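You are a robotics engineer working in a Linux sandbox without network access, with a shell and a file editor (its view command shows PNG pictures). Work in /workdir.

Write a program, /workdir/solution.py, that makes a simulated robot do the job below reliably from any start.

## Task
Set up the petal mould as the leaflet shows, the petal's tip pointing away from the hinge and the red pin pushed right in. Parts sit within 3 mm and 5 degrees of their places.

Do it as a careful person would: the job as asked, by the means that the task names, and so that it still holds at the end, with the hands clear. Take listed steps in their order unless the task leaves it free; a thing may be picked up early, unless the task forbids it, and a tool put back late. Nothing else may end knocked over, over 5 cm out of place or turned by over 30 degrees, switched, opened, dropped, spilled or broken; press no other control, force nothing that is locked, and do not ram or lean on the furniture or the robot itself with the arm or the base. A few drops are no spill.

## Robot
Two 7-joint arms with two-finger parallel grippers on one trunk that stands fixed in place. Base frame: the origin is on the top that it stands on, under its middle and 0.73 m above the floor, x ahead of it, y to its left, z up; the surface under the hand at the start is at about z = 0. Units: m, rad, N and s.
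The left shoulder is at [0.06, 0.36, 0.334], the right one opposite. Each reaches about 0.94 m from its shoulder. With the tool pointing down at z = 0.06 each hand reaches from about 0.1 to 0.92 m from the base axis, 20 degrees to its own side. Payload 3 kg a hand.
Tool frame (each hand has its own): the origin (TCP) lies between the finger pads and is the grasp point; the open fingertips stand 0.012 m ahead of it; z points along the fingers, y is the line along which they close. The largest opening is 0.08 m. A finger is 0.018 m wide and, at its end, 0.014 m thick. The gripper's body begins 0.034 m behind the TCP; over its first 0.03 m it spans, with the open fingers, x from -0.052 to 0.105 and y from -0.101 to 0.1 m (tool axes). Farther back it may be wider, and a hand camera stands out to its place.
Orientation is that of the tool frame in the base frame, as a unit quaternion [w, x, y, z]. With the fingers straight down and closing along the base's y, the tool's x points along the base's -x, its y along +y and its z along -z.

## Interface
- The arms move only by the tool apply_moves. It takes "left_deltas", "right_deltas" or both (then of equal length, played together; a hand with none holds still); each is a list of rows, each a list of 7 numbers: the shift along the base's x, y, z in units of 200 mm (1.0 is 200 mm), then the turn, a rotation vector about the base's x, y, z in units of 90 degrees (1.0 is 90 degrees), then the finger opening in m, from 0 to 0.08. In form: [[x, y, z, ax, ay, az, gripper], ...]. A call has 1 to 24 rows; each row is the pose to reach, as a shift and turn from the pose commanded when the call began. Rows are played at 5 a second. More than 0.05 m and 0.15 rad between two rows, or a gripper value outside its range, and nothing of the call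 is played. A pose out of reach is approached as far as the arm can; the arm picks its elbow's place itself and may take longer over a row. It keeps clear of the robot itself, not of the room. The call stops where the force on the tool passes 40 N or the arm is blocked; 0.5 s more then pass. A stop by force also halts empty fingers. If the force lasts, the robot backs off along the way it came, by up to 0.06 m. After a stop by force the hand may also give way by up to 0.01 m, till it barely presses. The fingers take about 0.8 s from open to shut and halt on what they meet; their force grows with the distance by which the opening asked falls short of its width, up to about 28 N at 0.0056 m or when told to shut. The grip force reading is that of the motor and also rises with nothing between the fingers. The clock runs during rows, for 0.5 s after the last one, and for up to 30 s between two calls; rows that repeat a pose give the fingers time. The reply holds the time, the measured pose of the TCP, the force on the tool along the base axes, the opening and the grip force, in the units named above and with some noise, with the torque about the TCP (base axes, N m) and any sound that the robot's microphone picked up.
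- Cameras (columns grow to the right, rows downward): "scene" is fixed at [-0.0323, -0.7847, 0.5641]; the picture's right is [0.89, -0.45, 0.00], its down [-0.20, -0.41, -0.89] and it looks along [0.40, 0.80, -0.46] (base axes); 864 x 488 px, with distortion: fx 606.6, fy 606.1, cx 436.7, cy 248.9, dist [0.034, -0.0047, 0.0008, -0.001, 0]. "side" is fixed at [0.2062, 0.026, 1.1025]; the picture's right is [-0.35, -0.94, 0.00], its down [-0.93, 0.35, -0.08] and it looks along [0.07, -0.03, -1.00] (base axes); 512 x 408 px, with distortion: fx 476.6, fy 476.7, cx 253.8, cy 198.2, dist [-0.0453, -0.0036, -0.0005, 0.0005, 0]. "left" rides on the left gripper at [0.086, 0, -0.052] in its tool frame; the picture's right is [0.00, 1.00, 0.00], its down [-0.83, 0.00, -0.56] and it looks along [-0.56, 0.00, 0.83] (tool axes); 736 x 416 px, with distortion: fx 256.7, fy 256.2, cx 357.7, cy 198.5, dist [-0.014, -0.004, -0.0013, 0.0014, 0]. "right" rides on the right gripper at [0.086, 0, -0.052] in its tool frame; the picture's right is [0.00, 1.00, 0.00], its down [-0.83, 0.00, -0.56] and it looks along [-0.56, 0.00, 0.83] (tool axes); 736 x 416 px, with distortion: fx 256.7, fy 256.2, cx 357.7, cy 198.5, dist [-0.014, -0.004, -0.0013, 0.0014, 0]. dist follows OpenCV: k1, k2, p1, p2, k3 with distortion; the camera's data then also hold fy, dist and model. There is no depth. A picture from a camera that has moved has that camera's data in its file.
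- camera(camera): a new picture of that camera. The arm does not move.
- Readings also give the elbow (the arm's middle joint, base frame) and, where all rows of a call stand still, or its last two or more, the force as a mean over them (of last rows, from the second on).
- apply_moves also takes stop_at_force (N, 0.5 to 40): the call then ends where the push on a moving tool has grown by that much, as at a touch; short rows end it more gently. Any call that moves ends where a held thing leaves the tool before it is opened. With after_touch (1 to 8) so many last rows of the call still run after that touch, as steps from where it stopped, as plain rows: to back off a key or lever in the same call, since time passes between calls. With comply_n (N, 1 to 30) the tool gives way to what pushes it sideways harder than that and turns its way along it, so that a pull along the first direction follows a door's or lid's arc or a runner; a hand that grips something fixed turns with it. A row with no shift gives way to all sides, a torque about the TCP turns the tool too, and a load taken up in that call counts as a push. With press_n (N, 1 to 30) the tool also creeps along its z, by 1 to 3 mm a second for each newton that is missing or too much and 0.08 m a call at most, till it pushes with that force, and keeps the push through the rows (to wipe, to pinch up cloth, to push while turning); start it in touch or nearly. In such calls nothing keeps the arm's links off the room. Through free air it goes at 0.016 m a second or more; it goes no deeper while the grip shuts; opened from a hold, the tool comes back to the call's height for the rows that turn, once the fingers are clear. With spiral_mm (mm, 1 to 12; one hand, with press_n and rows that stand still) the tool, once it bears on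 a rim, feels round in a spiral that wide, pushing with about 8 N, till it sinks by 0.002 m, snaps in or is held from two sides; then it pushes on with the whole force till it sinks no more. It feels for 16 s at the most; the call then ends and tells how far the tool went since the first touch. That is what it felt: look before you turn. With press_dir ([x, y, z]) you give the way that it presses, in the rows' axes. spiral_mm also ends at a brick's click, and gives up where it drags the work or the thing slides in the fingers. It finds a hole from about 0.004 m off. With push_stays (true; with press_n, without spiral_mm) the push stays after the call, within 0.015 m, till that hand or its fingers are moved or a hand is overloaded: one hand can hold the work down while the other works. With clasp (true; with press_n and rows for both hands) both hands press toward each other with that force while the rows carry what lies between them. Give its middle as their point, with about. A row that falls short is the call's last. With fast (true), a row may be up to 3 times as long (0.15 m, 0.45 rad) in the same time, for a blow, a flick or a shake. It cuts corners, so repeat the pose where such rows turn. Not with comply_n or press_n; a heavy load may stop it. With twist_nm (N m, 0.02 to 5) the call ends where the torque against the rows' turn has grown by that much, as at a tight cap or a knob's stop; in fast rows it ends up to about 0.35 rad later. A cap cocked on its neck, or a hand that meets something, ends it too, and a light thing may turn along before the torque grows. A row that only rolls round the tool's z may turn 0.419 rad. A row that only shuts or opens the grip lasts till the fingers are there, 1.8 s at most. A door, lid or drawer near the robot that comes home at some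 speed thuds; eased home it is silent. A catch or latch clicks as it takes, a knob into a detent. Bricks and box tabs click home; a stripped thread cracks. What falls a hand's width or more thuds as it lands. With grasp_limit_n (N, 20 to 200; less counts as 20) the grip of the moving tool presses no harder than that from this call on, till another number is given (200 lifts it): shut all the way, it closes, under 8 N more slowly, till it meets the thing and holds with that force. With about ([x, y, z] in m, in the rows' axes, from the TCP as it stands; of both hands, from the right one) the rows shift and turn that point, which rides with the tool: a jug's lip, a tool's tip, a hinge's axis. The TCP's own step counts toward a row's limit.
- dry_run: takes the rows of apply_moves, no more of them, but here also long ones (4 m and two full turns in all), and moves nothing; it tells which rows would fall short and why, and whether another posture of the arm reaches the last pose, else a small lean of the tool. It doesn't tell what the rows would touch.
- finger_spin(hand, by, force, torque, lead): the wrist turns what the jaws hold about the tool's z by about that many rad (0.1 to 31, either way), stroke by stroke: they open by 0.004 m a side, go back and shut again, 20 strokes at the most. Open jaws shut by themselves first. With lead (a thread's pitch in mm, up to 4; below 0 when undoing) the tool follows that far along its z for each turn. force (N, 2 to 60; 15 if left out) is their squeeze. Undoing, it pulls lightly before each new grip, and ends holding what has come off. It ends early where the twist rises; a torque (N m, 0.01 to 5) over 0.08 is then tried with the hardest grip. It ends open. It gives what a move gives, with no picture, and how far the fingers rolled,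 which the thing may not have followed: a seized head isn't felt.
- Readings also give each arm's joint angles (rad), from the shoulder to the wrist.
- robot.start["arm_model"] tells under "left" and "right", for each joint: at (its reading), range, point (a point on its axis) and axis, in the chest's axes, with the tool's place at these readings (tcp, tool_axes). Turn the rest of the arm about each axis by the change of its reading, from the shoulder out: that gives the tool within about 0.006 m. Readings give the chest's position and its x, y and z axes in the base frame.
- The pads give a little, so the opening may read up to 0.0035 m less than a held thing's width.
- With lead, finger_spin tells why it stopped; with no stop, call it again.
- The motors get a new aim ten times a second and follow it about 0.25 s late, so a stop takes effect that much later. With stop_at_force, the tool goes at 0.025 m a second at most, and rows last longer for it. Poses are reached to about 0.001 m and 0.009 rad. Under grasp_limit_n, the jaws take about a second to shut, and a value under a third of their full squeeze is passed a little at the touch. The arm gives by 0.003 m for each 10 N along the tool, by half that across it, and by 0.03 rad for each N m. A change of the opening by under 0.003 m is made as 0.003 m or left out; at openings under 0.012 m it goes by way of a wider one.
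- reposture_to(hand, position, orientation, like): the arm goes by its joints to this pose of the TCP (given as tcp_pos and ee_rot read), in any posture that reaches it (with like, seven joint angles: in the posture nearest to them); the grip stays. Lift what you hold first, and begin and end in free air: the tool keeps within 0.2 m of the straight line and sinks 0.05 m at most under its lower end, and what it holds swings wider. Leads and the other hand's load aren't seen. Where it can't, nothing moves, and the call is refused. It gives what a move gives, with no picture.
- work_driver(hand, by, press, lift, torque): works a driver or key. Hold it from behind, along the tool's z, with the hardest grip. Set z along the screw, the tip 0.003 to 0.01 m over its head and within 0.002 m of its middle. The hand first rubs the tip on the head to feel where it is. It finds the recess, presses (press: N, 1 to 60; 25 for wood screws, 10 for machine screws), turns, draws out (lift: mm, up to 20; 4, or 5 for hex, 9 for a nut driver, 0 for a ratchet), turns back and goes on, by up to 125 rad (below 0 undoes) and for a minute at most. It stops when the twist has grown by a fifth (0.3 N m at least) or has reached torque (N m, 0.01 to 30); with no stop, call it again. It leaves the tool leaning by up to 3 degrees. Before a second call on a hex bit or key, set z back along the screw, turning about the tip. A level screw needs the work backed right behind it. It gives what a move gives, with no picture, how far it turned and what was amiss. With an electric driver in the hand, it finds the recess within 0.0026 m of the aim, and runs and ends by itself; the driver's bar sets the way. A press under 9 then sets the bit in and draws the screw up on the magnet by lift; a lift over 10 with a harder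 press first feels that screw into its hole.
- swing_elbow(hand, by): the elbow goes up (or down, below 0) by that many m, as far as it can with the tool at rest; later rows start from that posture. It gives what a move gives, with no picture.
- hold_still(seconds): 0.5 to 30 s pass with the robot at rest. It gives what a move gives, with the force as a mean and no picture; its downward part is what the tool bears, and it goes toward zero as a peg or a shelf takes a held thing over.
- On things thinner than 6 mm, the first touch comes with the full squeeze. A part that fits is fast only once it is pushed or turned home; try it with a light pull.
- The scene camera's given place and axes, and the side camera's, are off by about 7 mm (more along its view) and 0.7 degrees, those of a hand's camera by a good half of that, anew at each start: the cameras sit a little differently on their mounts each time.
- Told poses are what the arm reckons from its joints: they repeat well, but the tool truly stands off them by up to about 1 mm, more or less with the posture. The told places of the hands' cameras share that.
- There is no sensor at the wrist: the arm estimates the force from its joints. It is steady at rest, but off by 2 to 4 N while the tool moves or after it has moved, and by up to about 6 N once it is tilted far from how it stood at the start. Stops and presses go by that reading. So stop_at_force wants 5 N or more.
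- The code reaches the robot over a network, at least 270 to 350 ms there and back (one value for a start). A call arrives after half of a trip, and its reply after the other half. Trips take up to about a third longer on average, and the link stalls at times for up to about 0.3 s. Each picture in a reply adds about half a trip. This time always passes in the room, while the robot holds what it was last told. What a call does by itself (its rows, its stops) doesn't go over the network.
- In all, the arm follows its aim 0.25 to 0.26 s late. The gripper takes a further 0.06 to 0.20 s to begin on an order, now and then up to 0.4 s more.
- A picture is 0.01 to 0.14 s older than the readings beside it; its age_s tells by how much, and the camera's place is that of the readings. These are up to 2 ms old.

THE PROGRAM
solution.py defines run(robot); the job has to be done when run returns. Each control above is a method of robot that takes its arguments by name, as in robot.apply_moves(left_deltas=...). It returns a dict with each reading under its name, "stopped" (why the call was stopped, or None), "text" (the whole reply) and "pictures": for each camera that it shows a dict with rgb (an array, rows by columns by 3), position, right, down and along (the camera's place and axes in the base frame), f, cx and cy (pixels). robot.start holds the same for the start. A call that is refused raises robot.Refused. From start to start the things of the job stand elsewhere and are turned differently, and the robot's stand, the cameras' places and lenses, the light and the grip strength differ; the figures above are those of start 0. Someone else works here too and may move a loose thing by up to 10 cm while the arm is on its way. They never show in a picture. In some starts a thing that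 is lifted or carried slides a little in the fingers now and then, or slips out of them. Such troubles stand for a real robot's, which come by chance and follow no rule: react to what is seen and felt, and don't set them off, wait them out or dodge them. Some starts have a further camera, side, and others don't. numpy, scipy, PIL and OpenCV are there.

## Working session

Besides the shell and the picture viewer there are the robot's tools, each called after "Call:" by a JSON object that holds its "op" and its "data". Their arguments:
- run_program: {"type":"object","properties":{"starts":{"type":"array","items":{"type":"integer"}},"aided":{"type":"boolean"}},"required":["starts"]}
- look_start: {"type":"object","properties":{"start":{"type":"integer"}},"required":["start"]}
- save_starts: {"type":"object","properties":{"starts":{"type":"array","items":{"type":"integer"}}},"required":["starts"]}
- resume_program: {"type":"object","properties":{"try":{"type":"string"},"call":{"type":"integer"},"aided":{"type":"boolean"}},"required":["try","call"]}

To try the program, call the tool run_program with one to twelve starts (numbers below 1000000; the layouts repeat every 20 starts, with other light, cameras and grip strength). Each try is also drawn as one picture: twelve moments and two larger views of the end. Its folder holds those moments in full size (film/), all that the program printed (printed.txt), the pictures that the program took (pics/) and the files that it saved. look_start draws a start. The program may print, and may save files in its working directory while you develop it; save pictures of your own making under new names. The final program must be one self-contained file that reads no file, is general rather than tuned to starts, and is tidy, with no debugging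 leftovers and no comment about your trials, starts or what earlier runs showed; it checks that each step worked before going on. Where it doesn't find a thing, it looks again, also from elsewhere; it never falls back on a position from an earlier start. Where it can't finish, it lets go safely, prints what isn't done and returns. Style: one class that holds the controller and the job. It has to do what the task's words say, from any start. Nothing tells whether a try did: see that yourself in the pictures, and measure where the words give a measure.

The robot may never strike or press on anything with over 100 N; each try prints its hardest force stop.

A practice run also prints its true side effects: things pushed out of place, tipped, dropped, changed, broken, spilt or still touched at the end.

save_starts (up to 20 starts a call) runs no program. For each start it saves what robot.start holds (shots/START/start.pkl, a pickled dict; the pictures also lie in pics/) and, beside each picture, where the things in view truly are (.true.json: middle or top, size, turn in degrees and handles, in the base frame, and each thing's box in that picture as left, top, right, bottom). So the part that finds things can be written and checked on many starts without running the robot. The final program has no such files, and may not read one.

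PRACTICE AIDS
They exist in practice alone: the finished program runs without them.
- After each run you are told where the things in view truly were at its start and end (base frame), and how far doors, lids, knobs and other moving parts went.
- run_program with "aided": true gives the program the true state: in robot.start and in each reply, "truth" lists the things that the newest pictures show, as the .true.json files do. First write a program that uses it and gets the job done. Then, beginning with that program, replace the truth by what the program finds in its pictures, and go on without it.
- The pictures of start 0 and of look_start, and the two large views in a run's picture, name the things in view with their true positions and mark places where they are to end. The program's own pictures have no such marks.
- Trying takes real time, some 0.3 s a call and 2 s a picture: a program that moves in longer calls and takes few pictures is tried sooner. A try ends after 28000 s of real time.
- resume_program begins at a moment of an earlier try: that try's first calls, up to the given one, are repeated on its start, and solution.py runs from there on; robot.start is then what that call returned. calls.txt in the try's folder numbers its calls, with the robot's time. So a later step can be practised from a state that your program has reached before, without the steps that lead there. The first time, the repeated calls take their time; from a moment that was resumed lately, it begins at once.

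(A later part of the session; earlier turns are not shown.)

```bash
cd /workdir && wc -l src/*.py && cat build.sh && cat src/a_geometry.py
```

```text
  277 src/a_geometry.py
  452 src/b_vision.py
 1076 src/c_job.py
 1805 total
#!/bin/bash
# build.sh [final | dev [RUN/stateN.pkl]] ; DROPS=p build.sh injects drops
cd /workdir
if [ "$1" = final ]; then
  cat src/a_geometry.py src/b_vision.py src/c_job.py | grep -v '#dev$' | sed 's/#final //' | python3 -c "
import sys,re
s=sys.stdin.read()
s=re.sub(r'\n{4,}','\n\n\n',s); s=re.sub(r'\n{3,}(    \S)',r'\n\n\1',s)
sys.stdout.write(s)" > solution.py
else cat src/a_geometry.py src/b_vision.py src/c_job.py > solution.py; fi
if [ -n "$2" ]; then sed -i "s#^RESUME = None#RESUME = '/workdir/runs/$2'#" solution.py; fi
if [ -n "$DROPS" ]; then sed -i "s#^DROPS = 0#DROPS = $DROPS#" solution.py; fi
python3 -m py_compile solution.py && wc -l solution.py
"""Sets up the petal mould: grid, sieve, deckle, plunger, lever, hinge pin, weight.

Every part has a model of its edges. The models are fitted to the pictures of
the hand cameras, whose mounts are first calibrated on the mould's base.
Poses are 4 x 4 matrices in the robot's base frame. Models are written in mm,
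with +X towards the petal's tip, the lever's peg or the pin's point.
"""
from functools import lru_cache, partial
from itertools import combinations, islice, product
from types import SimpleNamespace

import cv2
import numpy as np
from scipy.optimize import least_squares
from scipy.spatial import cKDTree
from scipy.spatial.transform import Rotation

MM = 0.001
DEG = np.pi / 180
BOARD = 0.009       # height of the craft board's top over the table


# ---------------------------------------------------------------- poses

def pose(shift=(0, 0, 0), turn=(0, 0, 0)):
    out = np.eye(4)
    out[:3, :3] = cv2.Rodrigues(np.array(turn, float))[0]
    out[:3, 3] = shift
    return out


def yawed(angle, shift=(0, 0, 0)):
    return pose(shift, (0, 0, angle))


def inverse(frame):
    return np.linalg.inv(frame)


def carried(frame, points):
    return points @ frame[:3, :3].T + frame[:3, 3]


def lowest(points, frame):
    return carried(frame, points)[:, 2].min()


def raised(frame, height):
    return pose((0, 0, height)) @ frame


def turn_of(frame):
    return Rotation.from_matrix(frame[:3, :3]).as_rotvec()


def yaw_of(frame):
    return np.arctan2(frame[1, 0], frame[0, 0])


def tilt_of(frame):
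    return np.arccos(np.clip(frame[2, 2], -1, 1))


def wrapped(angle):
    return (angle + np.pi) % (2 * np.pi) - np.pi


def apart(a, b):
    """Distance and angle between two poses."""
    return np.linalg.norm(a[:3, 3] - b[:3, 3]), np.linalg.norm(turn_of(inverse(a) @ b))


def near(a, b, distance, angle):
    gap, turn = apart(a, b)
    return gap < distance and turn < angle


def unit(vectors):
    return vectors / (np.linalg.norm(vectors, axis=-1, keepdims=True) + 1e-15)


def tool_pose(place, heading, lean=0.0):
    """Fingers down, the camera on the side of `heading`; `lean` lifts the camera."""
    return yawed(heading, place) @ pose(turn=(np.pi, 0, 0)) @ pose(turn=(0, lean, 0))


# ---------------------------------------------------------------- models

def circle(radius, middle=(0, 0), count=24):
    angles = np.arange(count) * 2 * np.pi / count
    return np.c_[np.cos(angles), np.sin(angles)] * radius + middle


def rectangle(x0, x1, y0, y1):
    return np.array([[x0, y0], [x1, y0], [x1, y1], [x0, y1]], float)


def lifted(outline, level, axis=2):
    return np.insert(np.array(outline, float), axis, level, axis=1)


def prism(outline, low, high, axis=2):
    return [lifted(outline, low, axis), lifted(outline, high, axis)]


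def turned(profile, middle=(0, 0), axis=2, count=24):
    return [lifted(circle(radius, middle, count), level, axis) for level, radius in profile]


def petal(grow=0.0):
    x = np.linspace(-55, 55, 12)
    half = np.array([10.1, 13.7, 16.7, 19.3, 20.8, 21.5, 21.0, 19.7, 17.2, 13.3, 8.4, 3.0])
    outline = np.vstack([np.c_[x, -half], np.c_[x, half][::-1]])
    along = unit(np.roll(outline, -1, 0) - outline)
    after = np.c_[along[:, 1], -along[:, 0]]
    before = np.roll(after, 1, 0)
    return outline + grow * (after + before) / (1 + (after * before).sum(1))[:, None]


def rounded_slab(length, width, height, radius):
    rings = []
    for level, start in ((radius, -90), (height - radius, 0)):
        for rise in (start + np.arange(0, 91, 30)) * DEG:
            r = radius * np.cos(rise) + 0.05
            outline = [(sx * (length / 2 - radius) + r * np.cos(a), sy * (width / 2 - radius) + r * np.sin(a))
                       for k, (sx, sy) in enumerate([(1, 1), (-1, 1), (-1, -1), (1, -1)])
                       for a in (90 * k + np.arange(0, 91, 30)) * DEG]
            rings.append(lifted(outline, level + radius * np.sin(rise)))
    return rings


def convex_solid(rings):
    """Bounding planes and edges (ends, normals of both faces) of a stack of rings."""
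    rings = np.array(rings) * MM
    ahead = np.roll(rings, -1, 1)
    sides = unit(np.cross(ahead[1:] - rings[:-1], rings[1:] - ahead[:-1]))
    sides *= np.sign((sides * (rings[1:] + ahead[:-1] - 2 * rings.mean((0, 1)))).sum())
    axis = unit(rings[-1].mean(0) - rings[0].mean(0))
    cap = np.tile(axis, (1, rings.shape[1], 1))
    faces = np.concatenate([-cap, sides, cap])
    edges = [(rings[i, j], ahead[i, j], faces[i, j], faces[i + 1, j]) for i, j in np.ndindex(rings.shape[:2])]
    edges += [(rings[i, j], rings[i + 1, j], sides[i, j - 1], sides[i, j]) for i, j in np.ndindex(sides.shape[:2])]
    normals = np.vstack([sides.reshape(-1, 3), -axis, axis])
    return (normals, (rings.reshape(-1, 3) @ normals.T).max(0)), edges


def model(solids, lines=(), paint=(), boxes=None, step=2.0, bore=None):
    """A thing: points along its edges, solids that hide, boxes that bump, spots of known colour.

    lines: (outline, normal) of holes and seams in a face. paint: (colour, spots).
    boxes: (x0, x1, y0, y1, z0, z1, corner radius); those of the solids if left out.
    bore: a solid that is cut out, so that one sees through it.
    """
    planes, edges = [], []
    for rings in solids:
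        bounds, more = convex_solid(rings)
        planes.append(bounds)
        edges += more
    creases = len(edges)
    for outline, normal in lines:
        edges += [(a * MM, b * MM, normal, normal) for a, b in zip(outline, np.roll(outline, -1, 0))]
    start, end, face1, face2 = (np.array(column, float) for column in zip(*edges))
    counts = np.maximum(1, np.round(np.linalg.norm(end - start, axis=1) / (step * MM))).astype(int)
    edge = np.repeat(np.arange(len(edges)), counts)
    share = np.concatenate([(np.arange(n) + 0.5) / n for n in counts])
    points = start[edge] + share[:, None] * (end - start)[edge]
    exposed = sum((points @ n.T - d).max(1) < 0.2 * MM for n, d in planes) < 2
    edge, points = edge[exposed], points[exposed]
    if boxes is None:
        boxes = [np.r_[np.c_[np.vstack(r).min(0), np.vstack(r).max(0)].ravel(), 0] for r in solids]
    boxes = np.array(boxes, float) * MM
    sparse = points[np.unique(np.round(points / (5 * MM)), axis=0, return_index=True)[1]]
    return SimpleNamespace(
        points=points, along=unit(end - start)[edge], face1=face1[edge], face2=face2[edge],
        rounded=((face1 * face2).sum(1)[edge] > 0.84) & (edge < creases),
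        planes=planes, bore=bore and convex_solid(bore)[0],
        paint=[(colour, np.array(spots, float) * MM) for colour, spots in paint], sparse=sparse,
        box_middle=(boxes[:, 0:6:2] + boxes[:, 1:6:2]) / 2, box_half=(boxes[:, 1:6:2] - boxes[:, 0:6:2]) / 2,
        box_round=boxes[:, 6], reach=np.linalg.norm(points, axis=1).max())


def block(*boxes):
    return model([prism(rectangle(*box[:4]), *box[4:]) for box in boxes], step=6.0)


def spots(xs, ys, zs):
    return list(product(xs, ys, zs))


def base_model():
    solids, lines = [rounded_slab(260, 110, 14.4, 3.6)], []
    for a in (1, -1):
        for b in (1, -1):
            side = [(b * 28.6, 5), (b * 33.5, 5), (b * 33.5, 44), (b * 31, 44), (b * 28.6, 39.5)]
            end = [(5 + a * x, z) for x, z in ((70.6, 5), (75.7, 5), (75.7, 44), (73.1, 44), (70.6, 39.5))]
            solids += [prism(side, 5 + a * 46, 5 + a * 73, axis=0), prism(end, b * 12, b * 33.7, axis=1)]
        cheek = [(a * y, z) for y, z in ((8.7, 5), (16.6, 5), (16.6, 108), (11.6, 108), (8.7, 103.4))]
        solids += [prism(rectangle(5 + a * 48, 5 + a * 66, -30, 30), 5, 20), prism(cheek, -114.5, -82.9, axis=0)]
        lines.append((lifted(circle(4.4, (-99.7, 92), 16), a * 16.6, axis=1), (0, a, 0)))
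    back = [(-121.8, 5), (-114.3, 5), (-114.3, 103), (-117.4, 108), (-121.8, 108)]
    solids += [prism(back, -16.6, 16.6, axis=1), prism(rectangle(-115, -94.6, -10, 10), 5, 82)]
    return model(solids, lines, [("pale", spots((-120, -60, 0, 60, 100, 120), (-45, 45), (14.5,)))], step=3.0)


def leaflet_model():
    face = prism([(0, 2), (3, 0), (144, 261), (141, 263)], -210, 210, axis=1)
    steps = [(0.536 * z, 193, -210, 210, z, z + 15, 0) for z in range(0, 260, 15)]
    return model([face], [], [("pale", spots((3.5,), range(-200, 201, 40), (9,)))], steps, step=4.0)


def part_models():
    plate, up = rectangle(-70, 70, -28, 28), (0, 0, 1)
    slots = [(lifted(rectangle(x - 2.1, x + 2.1, -22, 22), 8), up) for x in np.arange(-6, 7) * 10.36]
    rim = np.arange(-60, 61, 20)
    return {
        "base": base_model(),
        "leaflet": leaflet_model(),
        "grid": model([prism(plate, 0, 8)], slots, [("black", spots(rim, (-25, 25), (8,)))]),
        "sieve": model([prism(plate, 0, 6)], [(lifted(rectangle(-64.2, 64.2, -22.4, 22.4), 6), up)],
                       [("brass", spots(rim, (-25.2, 25.2), (6,))), ("pale", spots(rim, (-12, 12), (6,)))]),
        "deckle": model([prism(plate, 0, 20)], [(lifted(petal(0.85), level), up) for level in (0, 17)],
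                        [("beech", spots((-64, -45, 45, 64), (-22, 22), (20,)) + spots((-64, 64), (0,), (20,)))],
                        bore=prism(petal(1.3), -1, 21)),
        "plunger": model([prism(petal(), 0, 24), turned([(10, 9), (48, 9)])], [],
                         [("purple", spots((-48, -35, -20, 20, 35), (-6, 6), (24,)) + [(47, 0, 24), (0, 0, 48)])],
                         [(-55, 55, -10, 10, 0, 24, 4), (-45, 40, -21, 21, 0, 24, 20), (-9, 9, -9, 9, 0, 48, 9)]),
        "lever": model([prism(rectangle(-106, 106, -8, 8), 0, 20),
                        turned([(10, 4), (39, 4), (42, 2.2)], (93, 0), count=16)],
                       [(lifted(circle(4.3, (-92, 10), 16), 8 * a, axis=1), (0, a, 0)) for a in (1, -1)],
                       [("brown", spots(np.arange(-100, 81, 15), (0,), (20,))),
                        ("steel", spots((93,), (0,), (28, 31, 34, 37)))]),
        "pin": model([turned([(-32, 7.5), (-30.9, 8.5), (-29.5, 9), (-12.6, 9)], axis=0),
                      turned([(-20, 4), (28, 4), (32, 1.3)], axis=0, count=16)], [],
                     [("red", spots((-26, -22, -18), (-5, 5), (2,))), ("steel", spots((0, 8, 14), (0,), (0,)))]),
        "weight": model([turned([(0, 22), (25.6, 22)], count=36)], [(lifted(circle(5.3, count=16), 25.6), up)],
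                        [("black", lifted(circle(14, count=10), 25.6))], [(-22, 22, -22, 22, 0, 26, 22)]),
    }


SHAPES = part_models()


def finger_boxes(opening):
    """Tip and shank of both fingers, in mm in the tool's frame."""
    half = opening / MM / 2
    return [(-x, x, side * (half + near), side * (half + far), z0, z1) for side in (1, -1)
            for x, near, far, z0, z1 in ((9.5, 0, 14.5, -8, 12), (11, 3, 21, -20, -8), (11, 8, 28, -36, -20))]


@lru_cache
def hand_model(opening):
    body, camera, wrist = (-52, 36, -102, 102, -110, -34), (30, 112, -20, 20, -95, -40), (-65, 65, -65, 65, -260, -110)
    return block(body, camera, wrist, *finger_boxes(opening))


def box_distance(shape, points):
    beyond = np.abs(points[:, None] - shape.box_middle) - shape.box_half
    plan = beyond[..., :2] + shape.box_round[:, None]
    across = np.linalg.norm(np.maximum(plan, 0), axis=2) + np.minimum(plan.max(2), 0) - shape.box_round
    both = np.stack([across, beyond[..., 2]], axis=2)
    return (np.linalg.norm(np.maximum(both, 0), axis=2) + np.minimum(both.max(2), 0)).min()


def clearance(shape, frame, things, enough=0.03):
    """Least gap between a posed shape and a list of (shape, pose), up to `enough`."""
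    gap = enough
    for other, where in things:
        between = inverse(where) @ frame
        if np.linalg.norm(between[:3, 3]) > shape.reach + other.reach + gap:
            continue
        for a, b, into in ((shape, other, between), (other, shape, inverse(between))):
            points = carried(into, a.sparse)
            low, high = (b.box_middle - b.box_half).min(0), (b.box_middle + b.box_half).max(0)
            points = points[((points > low - enough) & (points < high + enough)).all(1)]
            if len(points):
                gap = min(gap, box_distance(b, points))
    return gap
```

```bash
cd /workdir && cat src/b_vision.py
```

```text
# ---------------------------------------------------------------- vision

# Ranges of log(R/G), log(B/G) and log(G), with the board's blue at (-0.30, 0.31, 0).
COLOURS = {
    "pale": ((-0.10, 0.14), (-0.18, 0.10), (0.10, 2.0)),
    "black": ((-0.12, 0.14), (-0.15, 0.12), (-3.0, 0.05)),
    "steel": ((-0.14, 0.18), (-0.22, 0.16), (-0.8, 2.0)),
    "brass": ((0.02, 0.35), (-1.60, -0.15), (0.0, 2.0)),
    "bright": ((-0.10, 0.30), (-1.60, 0.10), (0.10, 2.0)),
    "beech": ((0.10, 0.34), (-0.55, -0.18), (-0.05, 1.2)),
    "brown": ((0.27, 0.60), (-0.55, -0.12), (-1.5, 0.25)),
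    "purple": ((0.35, 1.20), (0.22, 0.90), (-2.0, 0.6)),
    "red": ((0.62, 2.00), (-0.40, 0.15), (-2.0, 0.6)),
    "blue": ((-0.60, -0.16), (0.16, 0.60), (-1.2, 0.8)),
}
FOUND = 0.4         # least rank of a fit that counts as a sighting
NUDGES = np.array(spots((0, 3, -3), (0, 3, -3), (0,))) * MM     # fresh starts for a fit that may be one edge off
CELL = 0.0025       # grain of the plan in which things are searched for
PLAN_X, PLAN_Y = np.arange(0.10, 0.72, CELL), np.arange(-0.68, 0.72, CELL)


def slack_of(shift, turn):
    return np.r_[np.array(shift) * MM, np.array(turn) * DEG]


LYING = slack_of((6, 6, 0.3), (0.1, 0.1, 6))
TILTED = slack_of((4, 4, 4), (4, 4, 3))
ASKEW = slack_of((10, 10, 12), (12, 12, 8))
GRIPPED = slack_of((4, 0.7, 3), (0.5, 3, 0.7))
SEATED = slack_of((0.7, 0.7, 0.1), (0.05, 0.05, 0.7))


def looks(colour, height, outlines, yaws, levels=(0,), doubts=(0,), pivot=0, tumbles=()):
    """How a thing looks from above: outlines at a height over its origin, which lies at one of the levels.

    doubts: turns about the pivot, a place on its X axis, that the outlines hardly tell apart.
    tumbles: the poses, from its upright one, in which it can rest on its side.
    """
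    about = pose((pivot * MM, 0, 0))
    return SimpleNamespace(colour=colour, height=height, outlines=outlines, yaws=yaws, levels=levels, tumbles=tumbles,
                           doubts=[about @ yawed(doubt * DEG) @ inverse(about) for doubt in doubts])


def on_its_side(width, height, yaws=(0,)):
    return [yawed(yaw * DEG) @ pose(np.array([0, side * height, width]) * MM / 2, (side * np.pi / 2, 0, 0))
            for yaw, side in product(yaws, (1, -1))]


PLATE, EITHER_WAY = rectangle(-70, 70, -28, 28), (0, 180)
LOOKS = {
    "base": looks("pale", 14.4, [rectangle(-130, 130, -55, 55)], range(0, 180, 5), doubts=EITHER_WAY),
    "leaflet": looks("pale", 2, [rectangle(1, 16, -210, 210)], np.arange(-30, 31, 1.5), levels=(-9,)),
    "plunger": looks("purple", 24, [petal()], range(0, 360, 8), doubts=EITHER_WAY, tumbles=on_its_side(43, 28)),
    "pin": looks("red", 0, [rectangle(-32, -13, -9, 9), rectangle(-12, 30, -4, 4)], range(0, 360, 5),
                 levels=(18, 8, -1), doubts=(0, 6, -6), pivot=-22),
    "sieve": looks("bright", 6, [PLATE], range(0, 180, 6), levels=(10, 0), tumbles=on_its_side(56, 6)),
    "grid": looks("black", 8, [PLATE], range(0, 180, 6), levels=(10, 0), tumbles=on_its_side(56, 8)),
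    "weight": looks("black", 25.6, [circle(22)], [0], tumbles=on_its_side(44, 26, range(0, 180, 30))[::2]),
    "lever": looks("brown", 20, [rectangle(-106, 106, -8, 8)], range(0, 180, 3), doubts=EITHER_WAY,
                   tumbles=on_its_side(16, 20)),
    "deckle": looks("beech", 20, [PLATE, petal(1.5)], range(0, 360, 6), doubts=EITHER_WAY,
                    tumbles=on_its_side(56, 20)),
}


def blueness(rgb):
    return np.log(rgb[..., 2] ** 2 / rgb[..., 0] / rgb[..., 1])


def board_colour(rgb, known):
    """The board's colour in a picture, or the known one if it is out of sight. With none known, it is the bluest."""
    usual = np.percentile(blueness(rgb), 93) if known is None else blueness(known)
    board = np.abs(blueness(rgb) - usual) < 0.3
    return np.median(rgb[board], axis=0) if known is None or board.mean() > 0.04 else known


def make_view(picture, tool, opening, mount, board):
    """Prepares a hand camera's picture. `board` is the board's colour as this camera last showed it."""
    left, _, right = np.linalg.svd(np.column_stack([picture["right"], picture["down"], picture["along"]]))
    told = pose(picture["position"])
    told[:3, :3] = left @ right
    rgb = picture["rgb"].astype(np.float32)
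    soft = cv2.GaussianBlur(rgb, (0, 0), 0.9) + 4
    board = board_colour(soft, board)
    red, green, blue = np.log(soft / board).transpose(2, 0, 1)
    view = SimpleNamespace(
        told=told, tool=tool, camera=told @ mount, board=board,
        image=cv2.GaussianBlur(rgb, (0, 0), 0.6) * np.float32(88 / board[1]),
        tone=np.stack([red - green - 0.30, blue - green + 0.31, green], axis=2).astype(np.float32),
        focal=np.array([picture["f"], picture.get("fy", picture["f"])]),
        middle=np.array([picture["cx"], picture["cy"]]), dist=np.array(picture.get("dist", np.zeros(5))))
    hidden = np.ones(rgb.shape[:2], np.uint8)
    hidden[5:int(0.925 * len(rgb)), 5:-5] = 0
    for x0, x1, y0, y1, z0, z1 in finger_boxes(max(opening - 2 * MM, 0)):
        corners = np.array(spots((x0 - 1, x1 + 1), (y0, y1 + 3 * np.sign(y1)), (z0, z1 + 1.5))) * MM
        cv2.fillConvexPoly(hidden, cv2.convexHull(project(view, carried(view.tool, corners)).astype(np.int32)), 1)
    view.free = (1 - hidden).astype(np.float32)
    return view


def project(view, points, camera=None):
    camera = view.camera if camera is None else camera
    local = (points - camera[:3, 3]) @ camera[:3, :3]
    flat = np.clip(local[..., :2] / np.maximum(local[..., 2:], 1e-4), -2, 2)
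    x, y = flat[..., 0], flat[..., 1]
    k1, k2, p1, p2, k3 = view.dist
    r2 = x * x + y * y
    gain = 1 + r2 * (k1 + r2 * (k2 + r2 * k3))
    bent = np.stack([x * gain + 2 * p1 * x * y + p2 * (r2 + 2 * x * x),
                     y * gain + 2 * p2 * x * y + p1 * (r2 + 2 * y * y)], axis=-1)
    return bent * view.focal + view.middle


def sample(image, pixels, method=cv2.INTER_LINEAR):
    shape = pixels.shape[:-1] + image.shape[2:]
    if not pixels.size:
        return np.zeros(shape, np.float32)
    table = pixels.astype(np.float32).reshape(len(pixels), -1, 2)
    return cv2.remap(image, table, None, method).reshape(shape)


def likeness(tone, colour):
    low, high = np.array(COLOURS[colour], np.float32).T
    outside = np.maximum(low - tone, tone - high) / np.array([0.08, 0.08, 0.2], np.float32)
    return np.clip(1 - outside.max(-1), 0, 1)


def passage(planes, start, ray):
    """The shares of their length at which rays enter and leave a convex solid."""
    normals, offsets = planes
    slope = ray @ normals.T
    cut = (offsets - 0.15 * MM - start @ normals.T) / np.where(np.abs(slope) < 1e-12, 1e-12, slope)
    return np.where(slope < 0, cut, 0).max(1), np.where(slope >= 0, cut, 1).min(1)


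def in_sight(view, points, things):
    """Which points are in the picture and hidden neither by the hand nor by the things."""
    seen = sample(view.free, project(view, points)) > 0.99
    for shape, frame in things:
        index = np.flatnonzero(seen)
        into = inverse(frame)
        start = carried(into, points[index])
        ray = carried(into, view.camera[:3, 3]) - start
        for planes in shape.planes:
            enter, leave = passage(planes, start, ray)
            hidden = enter < leave
            if shape.bore:
                bore_enter, bore_leave = passage(shape.bore, start, ray)
                hidden &= (bore_enter > enter) | (bore_leave < leave)
            seen[index[hidden]] = False
    return seen


def shown_edges(view, shape, frame, others):
    """Indices of the edge points that show and have no parallel edge close by, and the share in sight."""
    sight = unit(carried(inverse(frame), view.camera[:3, 3]) - shape.points)
    a, b = (sight * shape.face1).sum(1), (sight * shape.face2).sum(1)
    index = np.flatnonzero(np.where(shape.rounded, a * b < 0, np.maximum(a, b) > 0.05))
    facing = len(index)
    index = index[in_sight(view, carried(frame, shape.points[index]), [(shape, frame), *others])]
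    share = len(index) / facing
    if len(index) > 1:
        pixels, along = edge_pixels(view, shape, frame, index)
        i, j = cKDTree(pixels).query_pairs(4.0, output_type="ndarray").T
        step = pixels[j] - pixels[i]
        spacing = np.abs(step[:, 0] * along[i, 1] - step[:, 1] * along[i, 0])
        crowded = (np.abs((along[i] * along[j]).sum(1)) > 0.9) & (spacing > 0.7) & (spacing < 2.2)
        index = np.delete(index, np.r_[i[crowded], j[crowded]])
    return index, share


def edge_pixels(view, shape, frame, index):
    pixels = project(view, carried(frame, shape.points[index]))
    ahead = project(view, carried(frame, shape.points[index] + 0.1 * MM * shape.along[index]))
    return pixels, unit(ahead - pixels)


def match_edges(view, shape, frame, index, span):
    """Finds the picture's edge across each model point: its pixel, normal, offset and strength.

    Span and offset count pixels, or thirds of a millimetre for points so near that a pixel is less.
    """
    pixels, along = edge_pixels(view, shape, frame, index)
    depth = carried(inverse(view.camera) @ frame, shape.points[index])[:, 2:]
    zoom = np.maximum(1, view.focal[0] * MM / 3 / depth)
    across = np.c_[-along[:, 1], along[:, 0]] * zoom
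    steps = np.arange(-span - 1, span + 1.01, 0.5)
    line = pixels[:, None] + steps[:, None] * across[:, None]
    profile = sum(sample(view.image, line + side * along[:, None], cv2.INTER_CUBIC) for side in (-1.2, 0, 1.2)) / 3
    slope = np.linalg.norm(profile[:, 2:] - profile[:, :-2], axis=2)
    inner, offsets = slope[:, 1:-1], steps[2:-2]
    peaks = (inner > slope[:, :-2]) & (inner >= slope[:, 2:])
    merit = np.where(peaks, np.sqrt(inner) * np.exp(-0.5 * (offsets / (0.7 * span)) ** 2) * (inner > 3), 0)
    best, rows = merit.argmax(1), np.arange(len(index))
    before, top, after = (slope[rows, best + k] for k in range(3))
    offset = offsets[best] + np.clip(0.25 * (before - after) / np.minimum(before - 2 * top + after, -1e-6), -0.5, 0.5)
    strength = np.clip((top - 2.5) / 6, 0, 1) * (merit.max(1) > 0)
    return pixels + offset[:, None] * across, across / zoom ** 2, offset, strength


def robust_step(residuals, size, weights, prior, scale):
    """One robust least-squares solve; `prior` gives further, plain residuals."""
    def total(change):
        miss = residuals(change) / scale
        return np.r_[0.5 * weights * np.sign(miss) * np.sqrt(np.log1p(miss ** 2)), prior(change)]
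    return least_squares(total, np.zeros(size), method="lm", x_scale=MM, max_nfev=12 * size).x


def misses(view, frame, points, found, across, camera=None):
    return ((project(view, carried(frame, points), camera) - found) * across).sum(1)


def fit(views, shape, start, slack, others=(), spans=(8, 5, 3, 2, 1.5), pivot=np.eye(4)):
    """Fits a shape to one or more views. `slack` is the start's uncertainty along and about the pivot's axes."""
    total = np.zeros(6)

    def placed(change):
        return start @ pivot @ pose(change[:3], change[3:]) @ inverse(pivot)

    for span in spans:
        frame, matches, weights = placed(total), [], []
        for view in views:
            index, _ = shown_edges(view, shape, frame, others)
            if len(index) >= 10:
                found, across, _, strength = match_edges(view, shape, frame, index, span)
                matches.append((view, shape.points[index], found, across))
                weights.append(strength)
        if not matches:
            break

        def residuals(change):
            moved = placed(total + change)
            return np.concatenate([misses(view, moved, *match) for view, *match in matches])

        total = total + robust_step(residuals, 6, np.concatenate(weights), lambda change: (total + change) / slack,
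                                    max(0.5, span / 3))
    rank, edges, colour, share = np.mean([judge(view, shape, placed(total), others) for view in views], axis=0)
    result = SimpleNamespace(pose=placed(total), rank=rank, edges=edges, colour=colour, share=share)  #dev
    result.view = views[-1]  #dev
    return result  #dev
    #final return SimpleNamespace(pose=placed(total), rank=rank, edges=edges, colour=colour, share=share)


def judge(view, shape, frame, others=()):
    """How well a view bears out a pose, each from 0 to 1: in all, by edges, by colours, and the share in sight."""
    index, share = shown_edges(view, shape, frame, others)
    if len(index) < 10:
        return 0.0, 0.0, 0.0, share
    _, _, offset, strength = match_edges(view, shape, frame, index, 1.5)
    edges = (strength * np.exp(-0.5 * (offset / 0.8) ** 2)).mean()
    votes = []
    for colour, places in shape.paint:
        places = carried(frame, places)
        places = places[in_sight(view, places, others)]
        votes.extend(likeness(sample(view.tone, project(view, places)), colour))
    colour = np.mean(votes) if votes else 0.7
    return edges * colour * share ** 0.25, edges, colour, share


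def best_first(results):
    return sorted(results, key=lambda result: -result.rank)


def base_as_seen(views, around):
    """Where each view by itself puts the base, though the camera may sit well off its told place."""
    look, shape, slack, either_way = LOOKS["base"], SHAPES["base"], slack_of((6, 6, 6), (0.5, 0.5, 2)), ([], [])
    for view in views:
        places = [place for level in (0, 10, -10)
                  for place in likely_places(view, look, BOARD + level * MM, (), around)[:1]]
        for doubt, results in zip(look.doubts, either_way):
            starts = [start for place in [around] + places for start in (place, place @ yawed(np.pi))
                      if near(start, around @ doubt, np.inf, np.pi / 2)]
            results += best_first([fit([view], shape, start, slack, (), (10, 7, 5, 3, 2)) for start in starts])[:1]
    return [result.pose for result in max(either_way, key=lambda results: sum(result.rank for result in results))]


def calibrate(views, around):
    """The camera's offset on its mount, the base's place on the board, and the worst view's edge score."""
    shape, slack = SHAPES["base"], np.r_[np.full(3, 4 * MM), np.full(3, 0.4 * DEG), 0.05, 0.05, 0.3]
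    seen = base_as_seen(views, around)
    start = flattened(seen[1], (0,))

    def state(change):
        return pose(change[:3], change[3:6]), pose((change[6], change[7], 0)) @ start @ yawed(change[8])

    def stepped(total, frames, span):
        matches = []
        for view, frame in zip(views, frames):
            index, _ = shown_edges(view, shape, frame, ())
            matches.append((view, shape.points[index], *match_edges(view, shape, frame, index, span)))

        def residuals(change):
            offset, place = state(total + change)
            return np.concatenate([misses(view, place, *match[:3], view.told @ offset) for view, *match in matches])

        return total + robust_step(residuals, 9, 0.4 * np.concatenate([match[5] for match in matches]),
                                   lambda change: (total + change) / slack, max(0.5, span / 3))

    def mounted(total):
        mount, frame = state(total)
        for view in views:
            view.camera = view.told @ mount
        return mount, frame

    def refined(total):
        for span in (4, 3, 2, 1.5, 1.5):
            total = stepped(total, [mounted(total)[1]] * len(views), span)
        mount, frame = mounted(total)
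        return mount, frame, min(judge(view, shape, frame)[1] for view in views)

    rough = stepped(np.zeros(9), seen, 4)
    nudges = [np.r_[shift @ views[0].told[:3, :3], 0, 0, 0, shift[:2], 0] for shift in NUDGES]
    return max((refined(rough + nudge) for nudge in nudges), key=lambda result: result[2])


def plan_picture(view, xs, ys, height, colour, things):
    """The view laid flat on a level plane: likeness to a colour and the lie of its edges."""
    pixels = project(view, np.stack([*np.meshgrid(xs, ys), np.full((len(ys), len(xs)), height)], axis=2))
    free = view.free.copy()
    for shape, frame in things:
        corners = carried(frame, shape.sparse)
        corners = corners[carried(inverse(view.camera), corners)[:, 2] > 0.02]
        if len(corners) > 2:
            cv2.fillConvexPoly(free, cv2.convexHull(project(view, corners).astype(np.int32)), 0)
    valid = cv2.erode((sample(free, pixels) > 0.99).astype(np.float32), np.ones((3, 3)))
    tone = sample(view.tone, pixels)
    dx, dy = (cv2.Sobel(tone, cv2.CV_32F, *order, scale=1 / 8) for order in ((1, 0), (0, 1)))
    energy = (dx * dx + dy * dy).sum(2) + 0.05 ** 2
    layers = [likeness(tone, colour), (dx * dx - dy * dy).sum(2) / energy, 2 * (dx * dy).sum(2) / energy]
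    return np.stack(layers, axis=2) * valid[..., None]


def board_extent(views):
    """The least and the greatest (x, y) of the blue board."""
    blue = np.max([plan_picture(view, PLAN_X, PLAN_Y, BOARD, "blue", ())[..., 0] for view in views], axis=0)
    rows, columns = np.nonzero(cv2.erode(blue, np.ones((5, 5))) > 0.8)
    return np.percentile(np.c_[PLAN_X[columns], PLAN_Y[rows]], (0.3, 99.7), axis=0)


def stencil(outlines, yaw):
    """What plan_picture gives for the first outline filled with colour and edges along all of them."""
    outlines = [carried(yawed(yaw), lifted(o, 0))[:, :2] * MM / CELL for o in outlines]
    half = int(max(np.abs(o).max() for o in outlines)) + 5
    inside = np.zeros((2 * half + 1,) * 2, np.uint8)
    for outline, value in zip(outlines, (1, 0)):
        cv2.fillPoly(inside, [np.round((outline + half) * 16).astype(np.int32)], value, shift=4)
    around = cv2.dilate(inside, np.ones((7, 7))) - inside
    layers = np.zeros(inside.shape + (3,), np.float32)
    layers[..., 0] = inside / inside.sum() - around / around.sum()
    count = 0
    for outline in outlines:
        for a, b in zip(outline, np.roll(outline, -1, 0)):
            angle = 2 * np.arctan2(a[0] - b[0], b[1] - a[1])
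            for x, y in np.round(np.linspace(a, b, int(np.linalg.norm(b - a)) + 2)[:-1]).astype(int) + half:
                layers[y, x, 1:] += np.cos(angle), np.sin(angle)
                count += 1
    layers[..., 1:] /= count
    return layers


def likely_places(view, look, level, things, around=None):
    """The flat poses at which a thing's outlines match a view best, anywhere or around a pose."""
    xs, ys = PLAN_X, PLAN_Y
    if around is not None:
        radius = 0.12 + MM * np.abs(look.outlines[0]).max()
        xs, ys = (np.arange(middle - radius, middle + radius, CELL) for middle in around[:2, 3])
    layers = plan_picture(view, xs, ys, level + look.height * MM, look.colour, things)
    if layers[..., 0].sum() < 10:
        return []
    best, best_yaw = np.zeros((2, len(ys), len(xs)), np.float32)
    for yaw in np.array(look.yaws) * DEG:
        pattern = stencil(look.outlines, yaw)
        padded = cv2.copyMakeBorder(layers, *[len(pattern) // 2] * 4, cv2.BORDER_CONSTANT)
        match = cv2.matchTemplate(padded, pattern, cv2.TM_CCORR)
        best_yaw[match > best] = yaw
        best = np.maximum(best, match)
    places = []
    while len(places) < 3 and best.max() > 0.4:
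        row, column = np.unravel_index(best.argmax(), best.shape)
        places.append(yawed(best_yaw[row, column], (xs[column], ys[row], level)))
        cv2.circle(best, (int(column), int(row)), 6, 0, -1)
    return places


def flattened(frame, levels):
    level = min(levels, key=lambda level: abs(BOARD + level * MM - frame[2, 3]))
    return yawed(yaw_of(frame), (*frame[:2, 3], BOARD + level * MM))


def fit_loose(views, shape, start, slack, others):
    """A fit that may leave the level. It ranks lower, the more so if it sinks into something."""
    result = fit(views, shape, start, slack, others)
    sunk = min(lowest(shape.sparse, result.pose), clearance(shape, result.pose, others, 0))
    result.rank += 0.02 * min(0, sunk / MM + 3) - 0.1
    return result


def search(views, name, others, last, around, riders=()):
    """Fits of a thing that lies about on the board. riders: (shape, pose) of what sits on it."""
    look, shape = LOOKS[name], SHAPES[name]
    starts = [] if last is None else [flattened(last, look.levels)]
    for level in look.levels:
        starts += likely_places(views[-1], look, BOARD + level * MM, others, around)
    results = [fit(views, shape, start, LYING, others + [(rider, start @ on) for rider, on in riders])
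               for start in [start @ doubt for start in starts for doubt in look.doubts]]
    for result in results:
        result.rank -= 0.06 * (abs(result.pose[2, 3] - BOARD - look.levels[0] * MM) > 3 * MM)
    if name in SEATS:
        starts = [result.pose for result in best_first(results)[:3]]
        if all(result.rank < 0.88 for result in results):
            starts += [start @ doubt @ tumble
                       for start, doubt, tumble in product(starts[:1], look.doubts, look.tumbles)]
        starts += [] if last is None else [last]
        results += [fit_loose(views, shape, start, TILTED, others) for start in starts]
    return results


def search_askew(views, name, others, around):
    """Fits of a part that lies at a slant, on its side, or on top of the mould."""
    look, shape = LOOKS[name], SHAPES[name]
    places = [place for level in (8, 28, 50, 75, 105)
              for place in likely_places(views[-1], look, BOARD + level * MM, (), around)[:2]]
    slants = [pose(turn=np.array(turn) * DEG) for turn in ((0, 0, 0), (20, 0, 0), (-20, 0, 0), (0, 14, 0), (0, -14, 0))]
    starts = [place @ doubt @ slant for place, doubt, slant in product(places, look.doubts, slants)]
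    rough = [fit(views, shape, start, ASKEW, others, (10, 6, 4)) for start in starts]
    shifts = [pose((0, share * shape.points[:, 1].max(), 0)) for share in np.linspace(-1, 1, 5)]
    starts = [flattened(place, (0,)) @ shift @ doubt @ tumble
              for place, shift, doubt, tumble in product(places[:3], shifts, look.doubts, look.tumbles)]
    rough += [fit(views, shape, start, LYING, others, (10, 6, 4), inverse(start) @ pose(start[:3, 3]))
              for start in starts]
    return [fit_loose(views, shape, result.pose, ASKEW, others) for result in best_first(rough)[:6]]


def fit_gripped(view, shape, last, others):
    """Fits a part that is free to slide and to pitch in the fingers. `last` is its pose in the tool's frame."""
    def attempt(x, y, pitch, spans):
        start = view.tool @ pose((x * MM, y * MM, 0), (0, pitch * DEG, 0)) @ last
        return fit([view], shape, start, GRIPPED, others, spans, inverse(last))

    def worth(result):
        gap, turn = apart(view.tool, result.pose @ inverse(last))
        return result.edges * (1 + result.colour) / 2 * result.share ** 0.25 - 0.004 * (gap / MM + turn / DEG)

    results = [attempt(0, 0, 0, (8, 5, 3, 2, 1.5))]
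    if results[0].edges < 0.75 or not near(view.tool, results[0].pose @ inverse(last), 2 * MM, 2 * DEG):
        rough = [attempt(*start, (10, 6, 4)) for start in product((0, 5, -5), (1, -1), (0, 4, -4, 9, -9))]
        for result in sorted(rough, key=worth)[-4:]:
            held = inverse(view.tool) @ result.pose
            results.append(fit([view], shape, result.pose, GRIPPED, others, (5, 3, 2, 1.5), inverse(held)))
    return max(results, key=worth)
```

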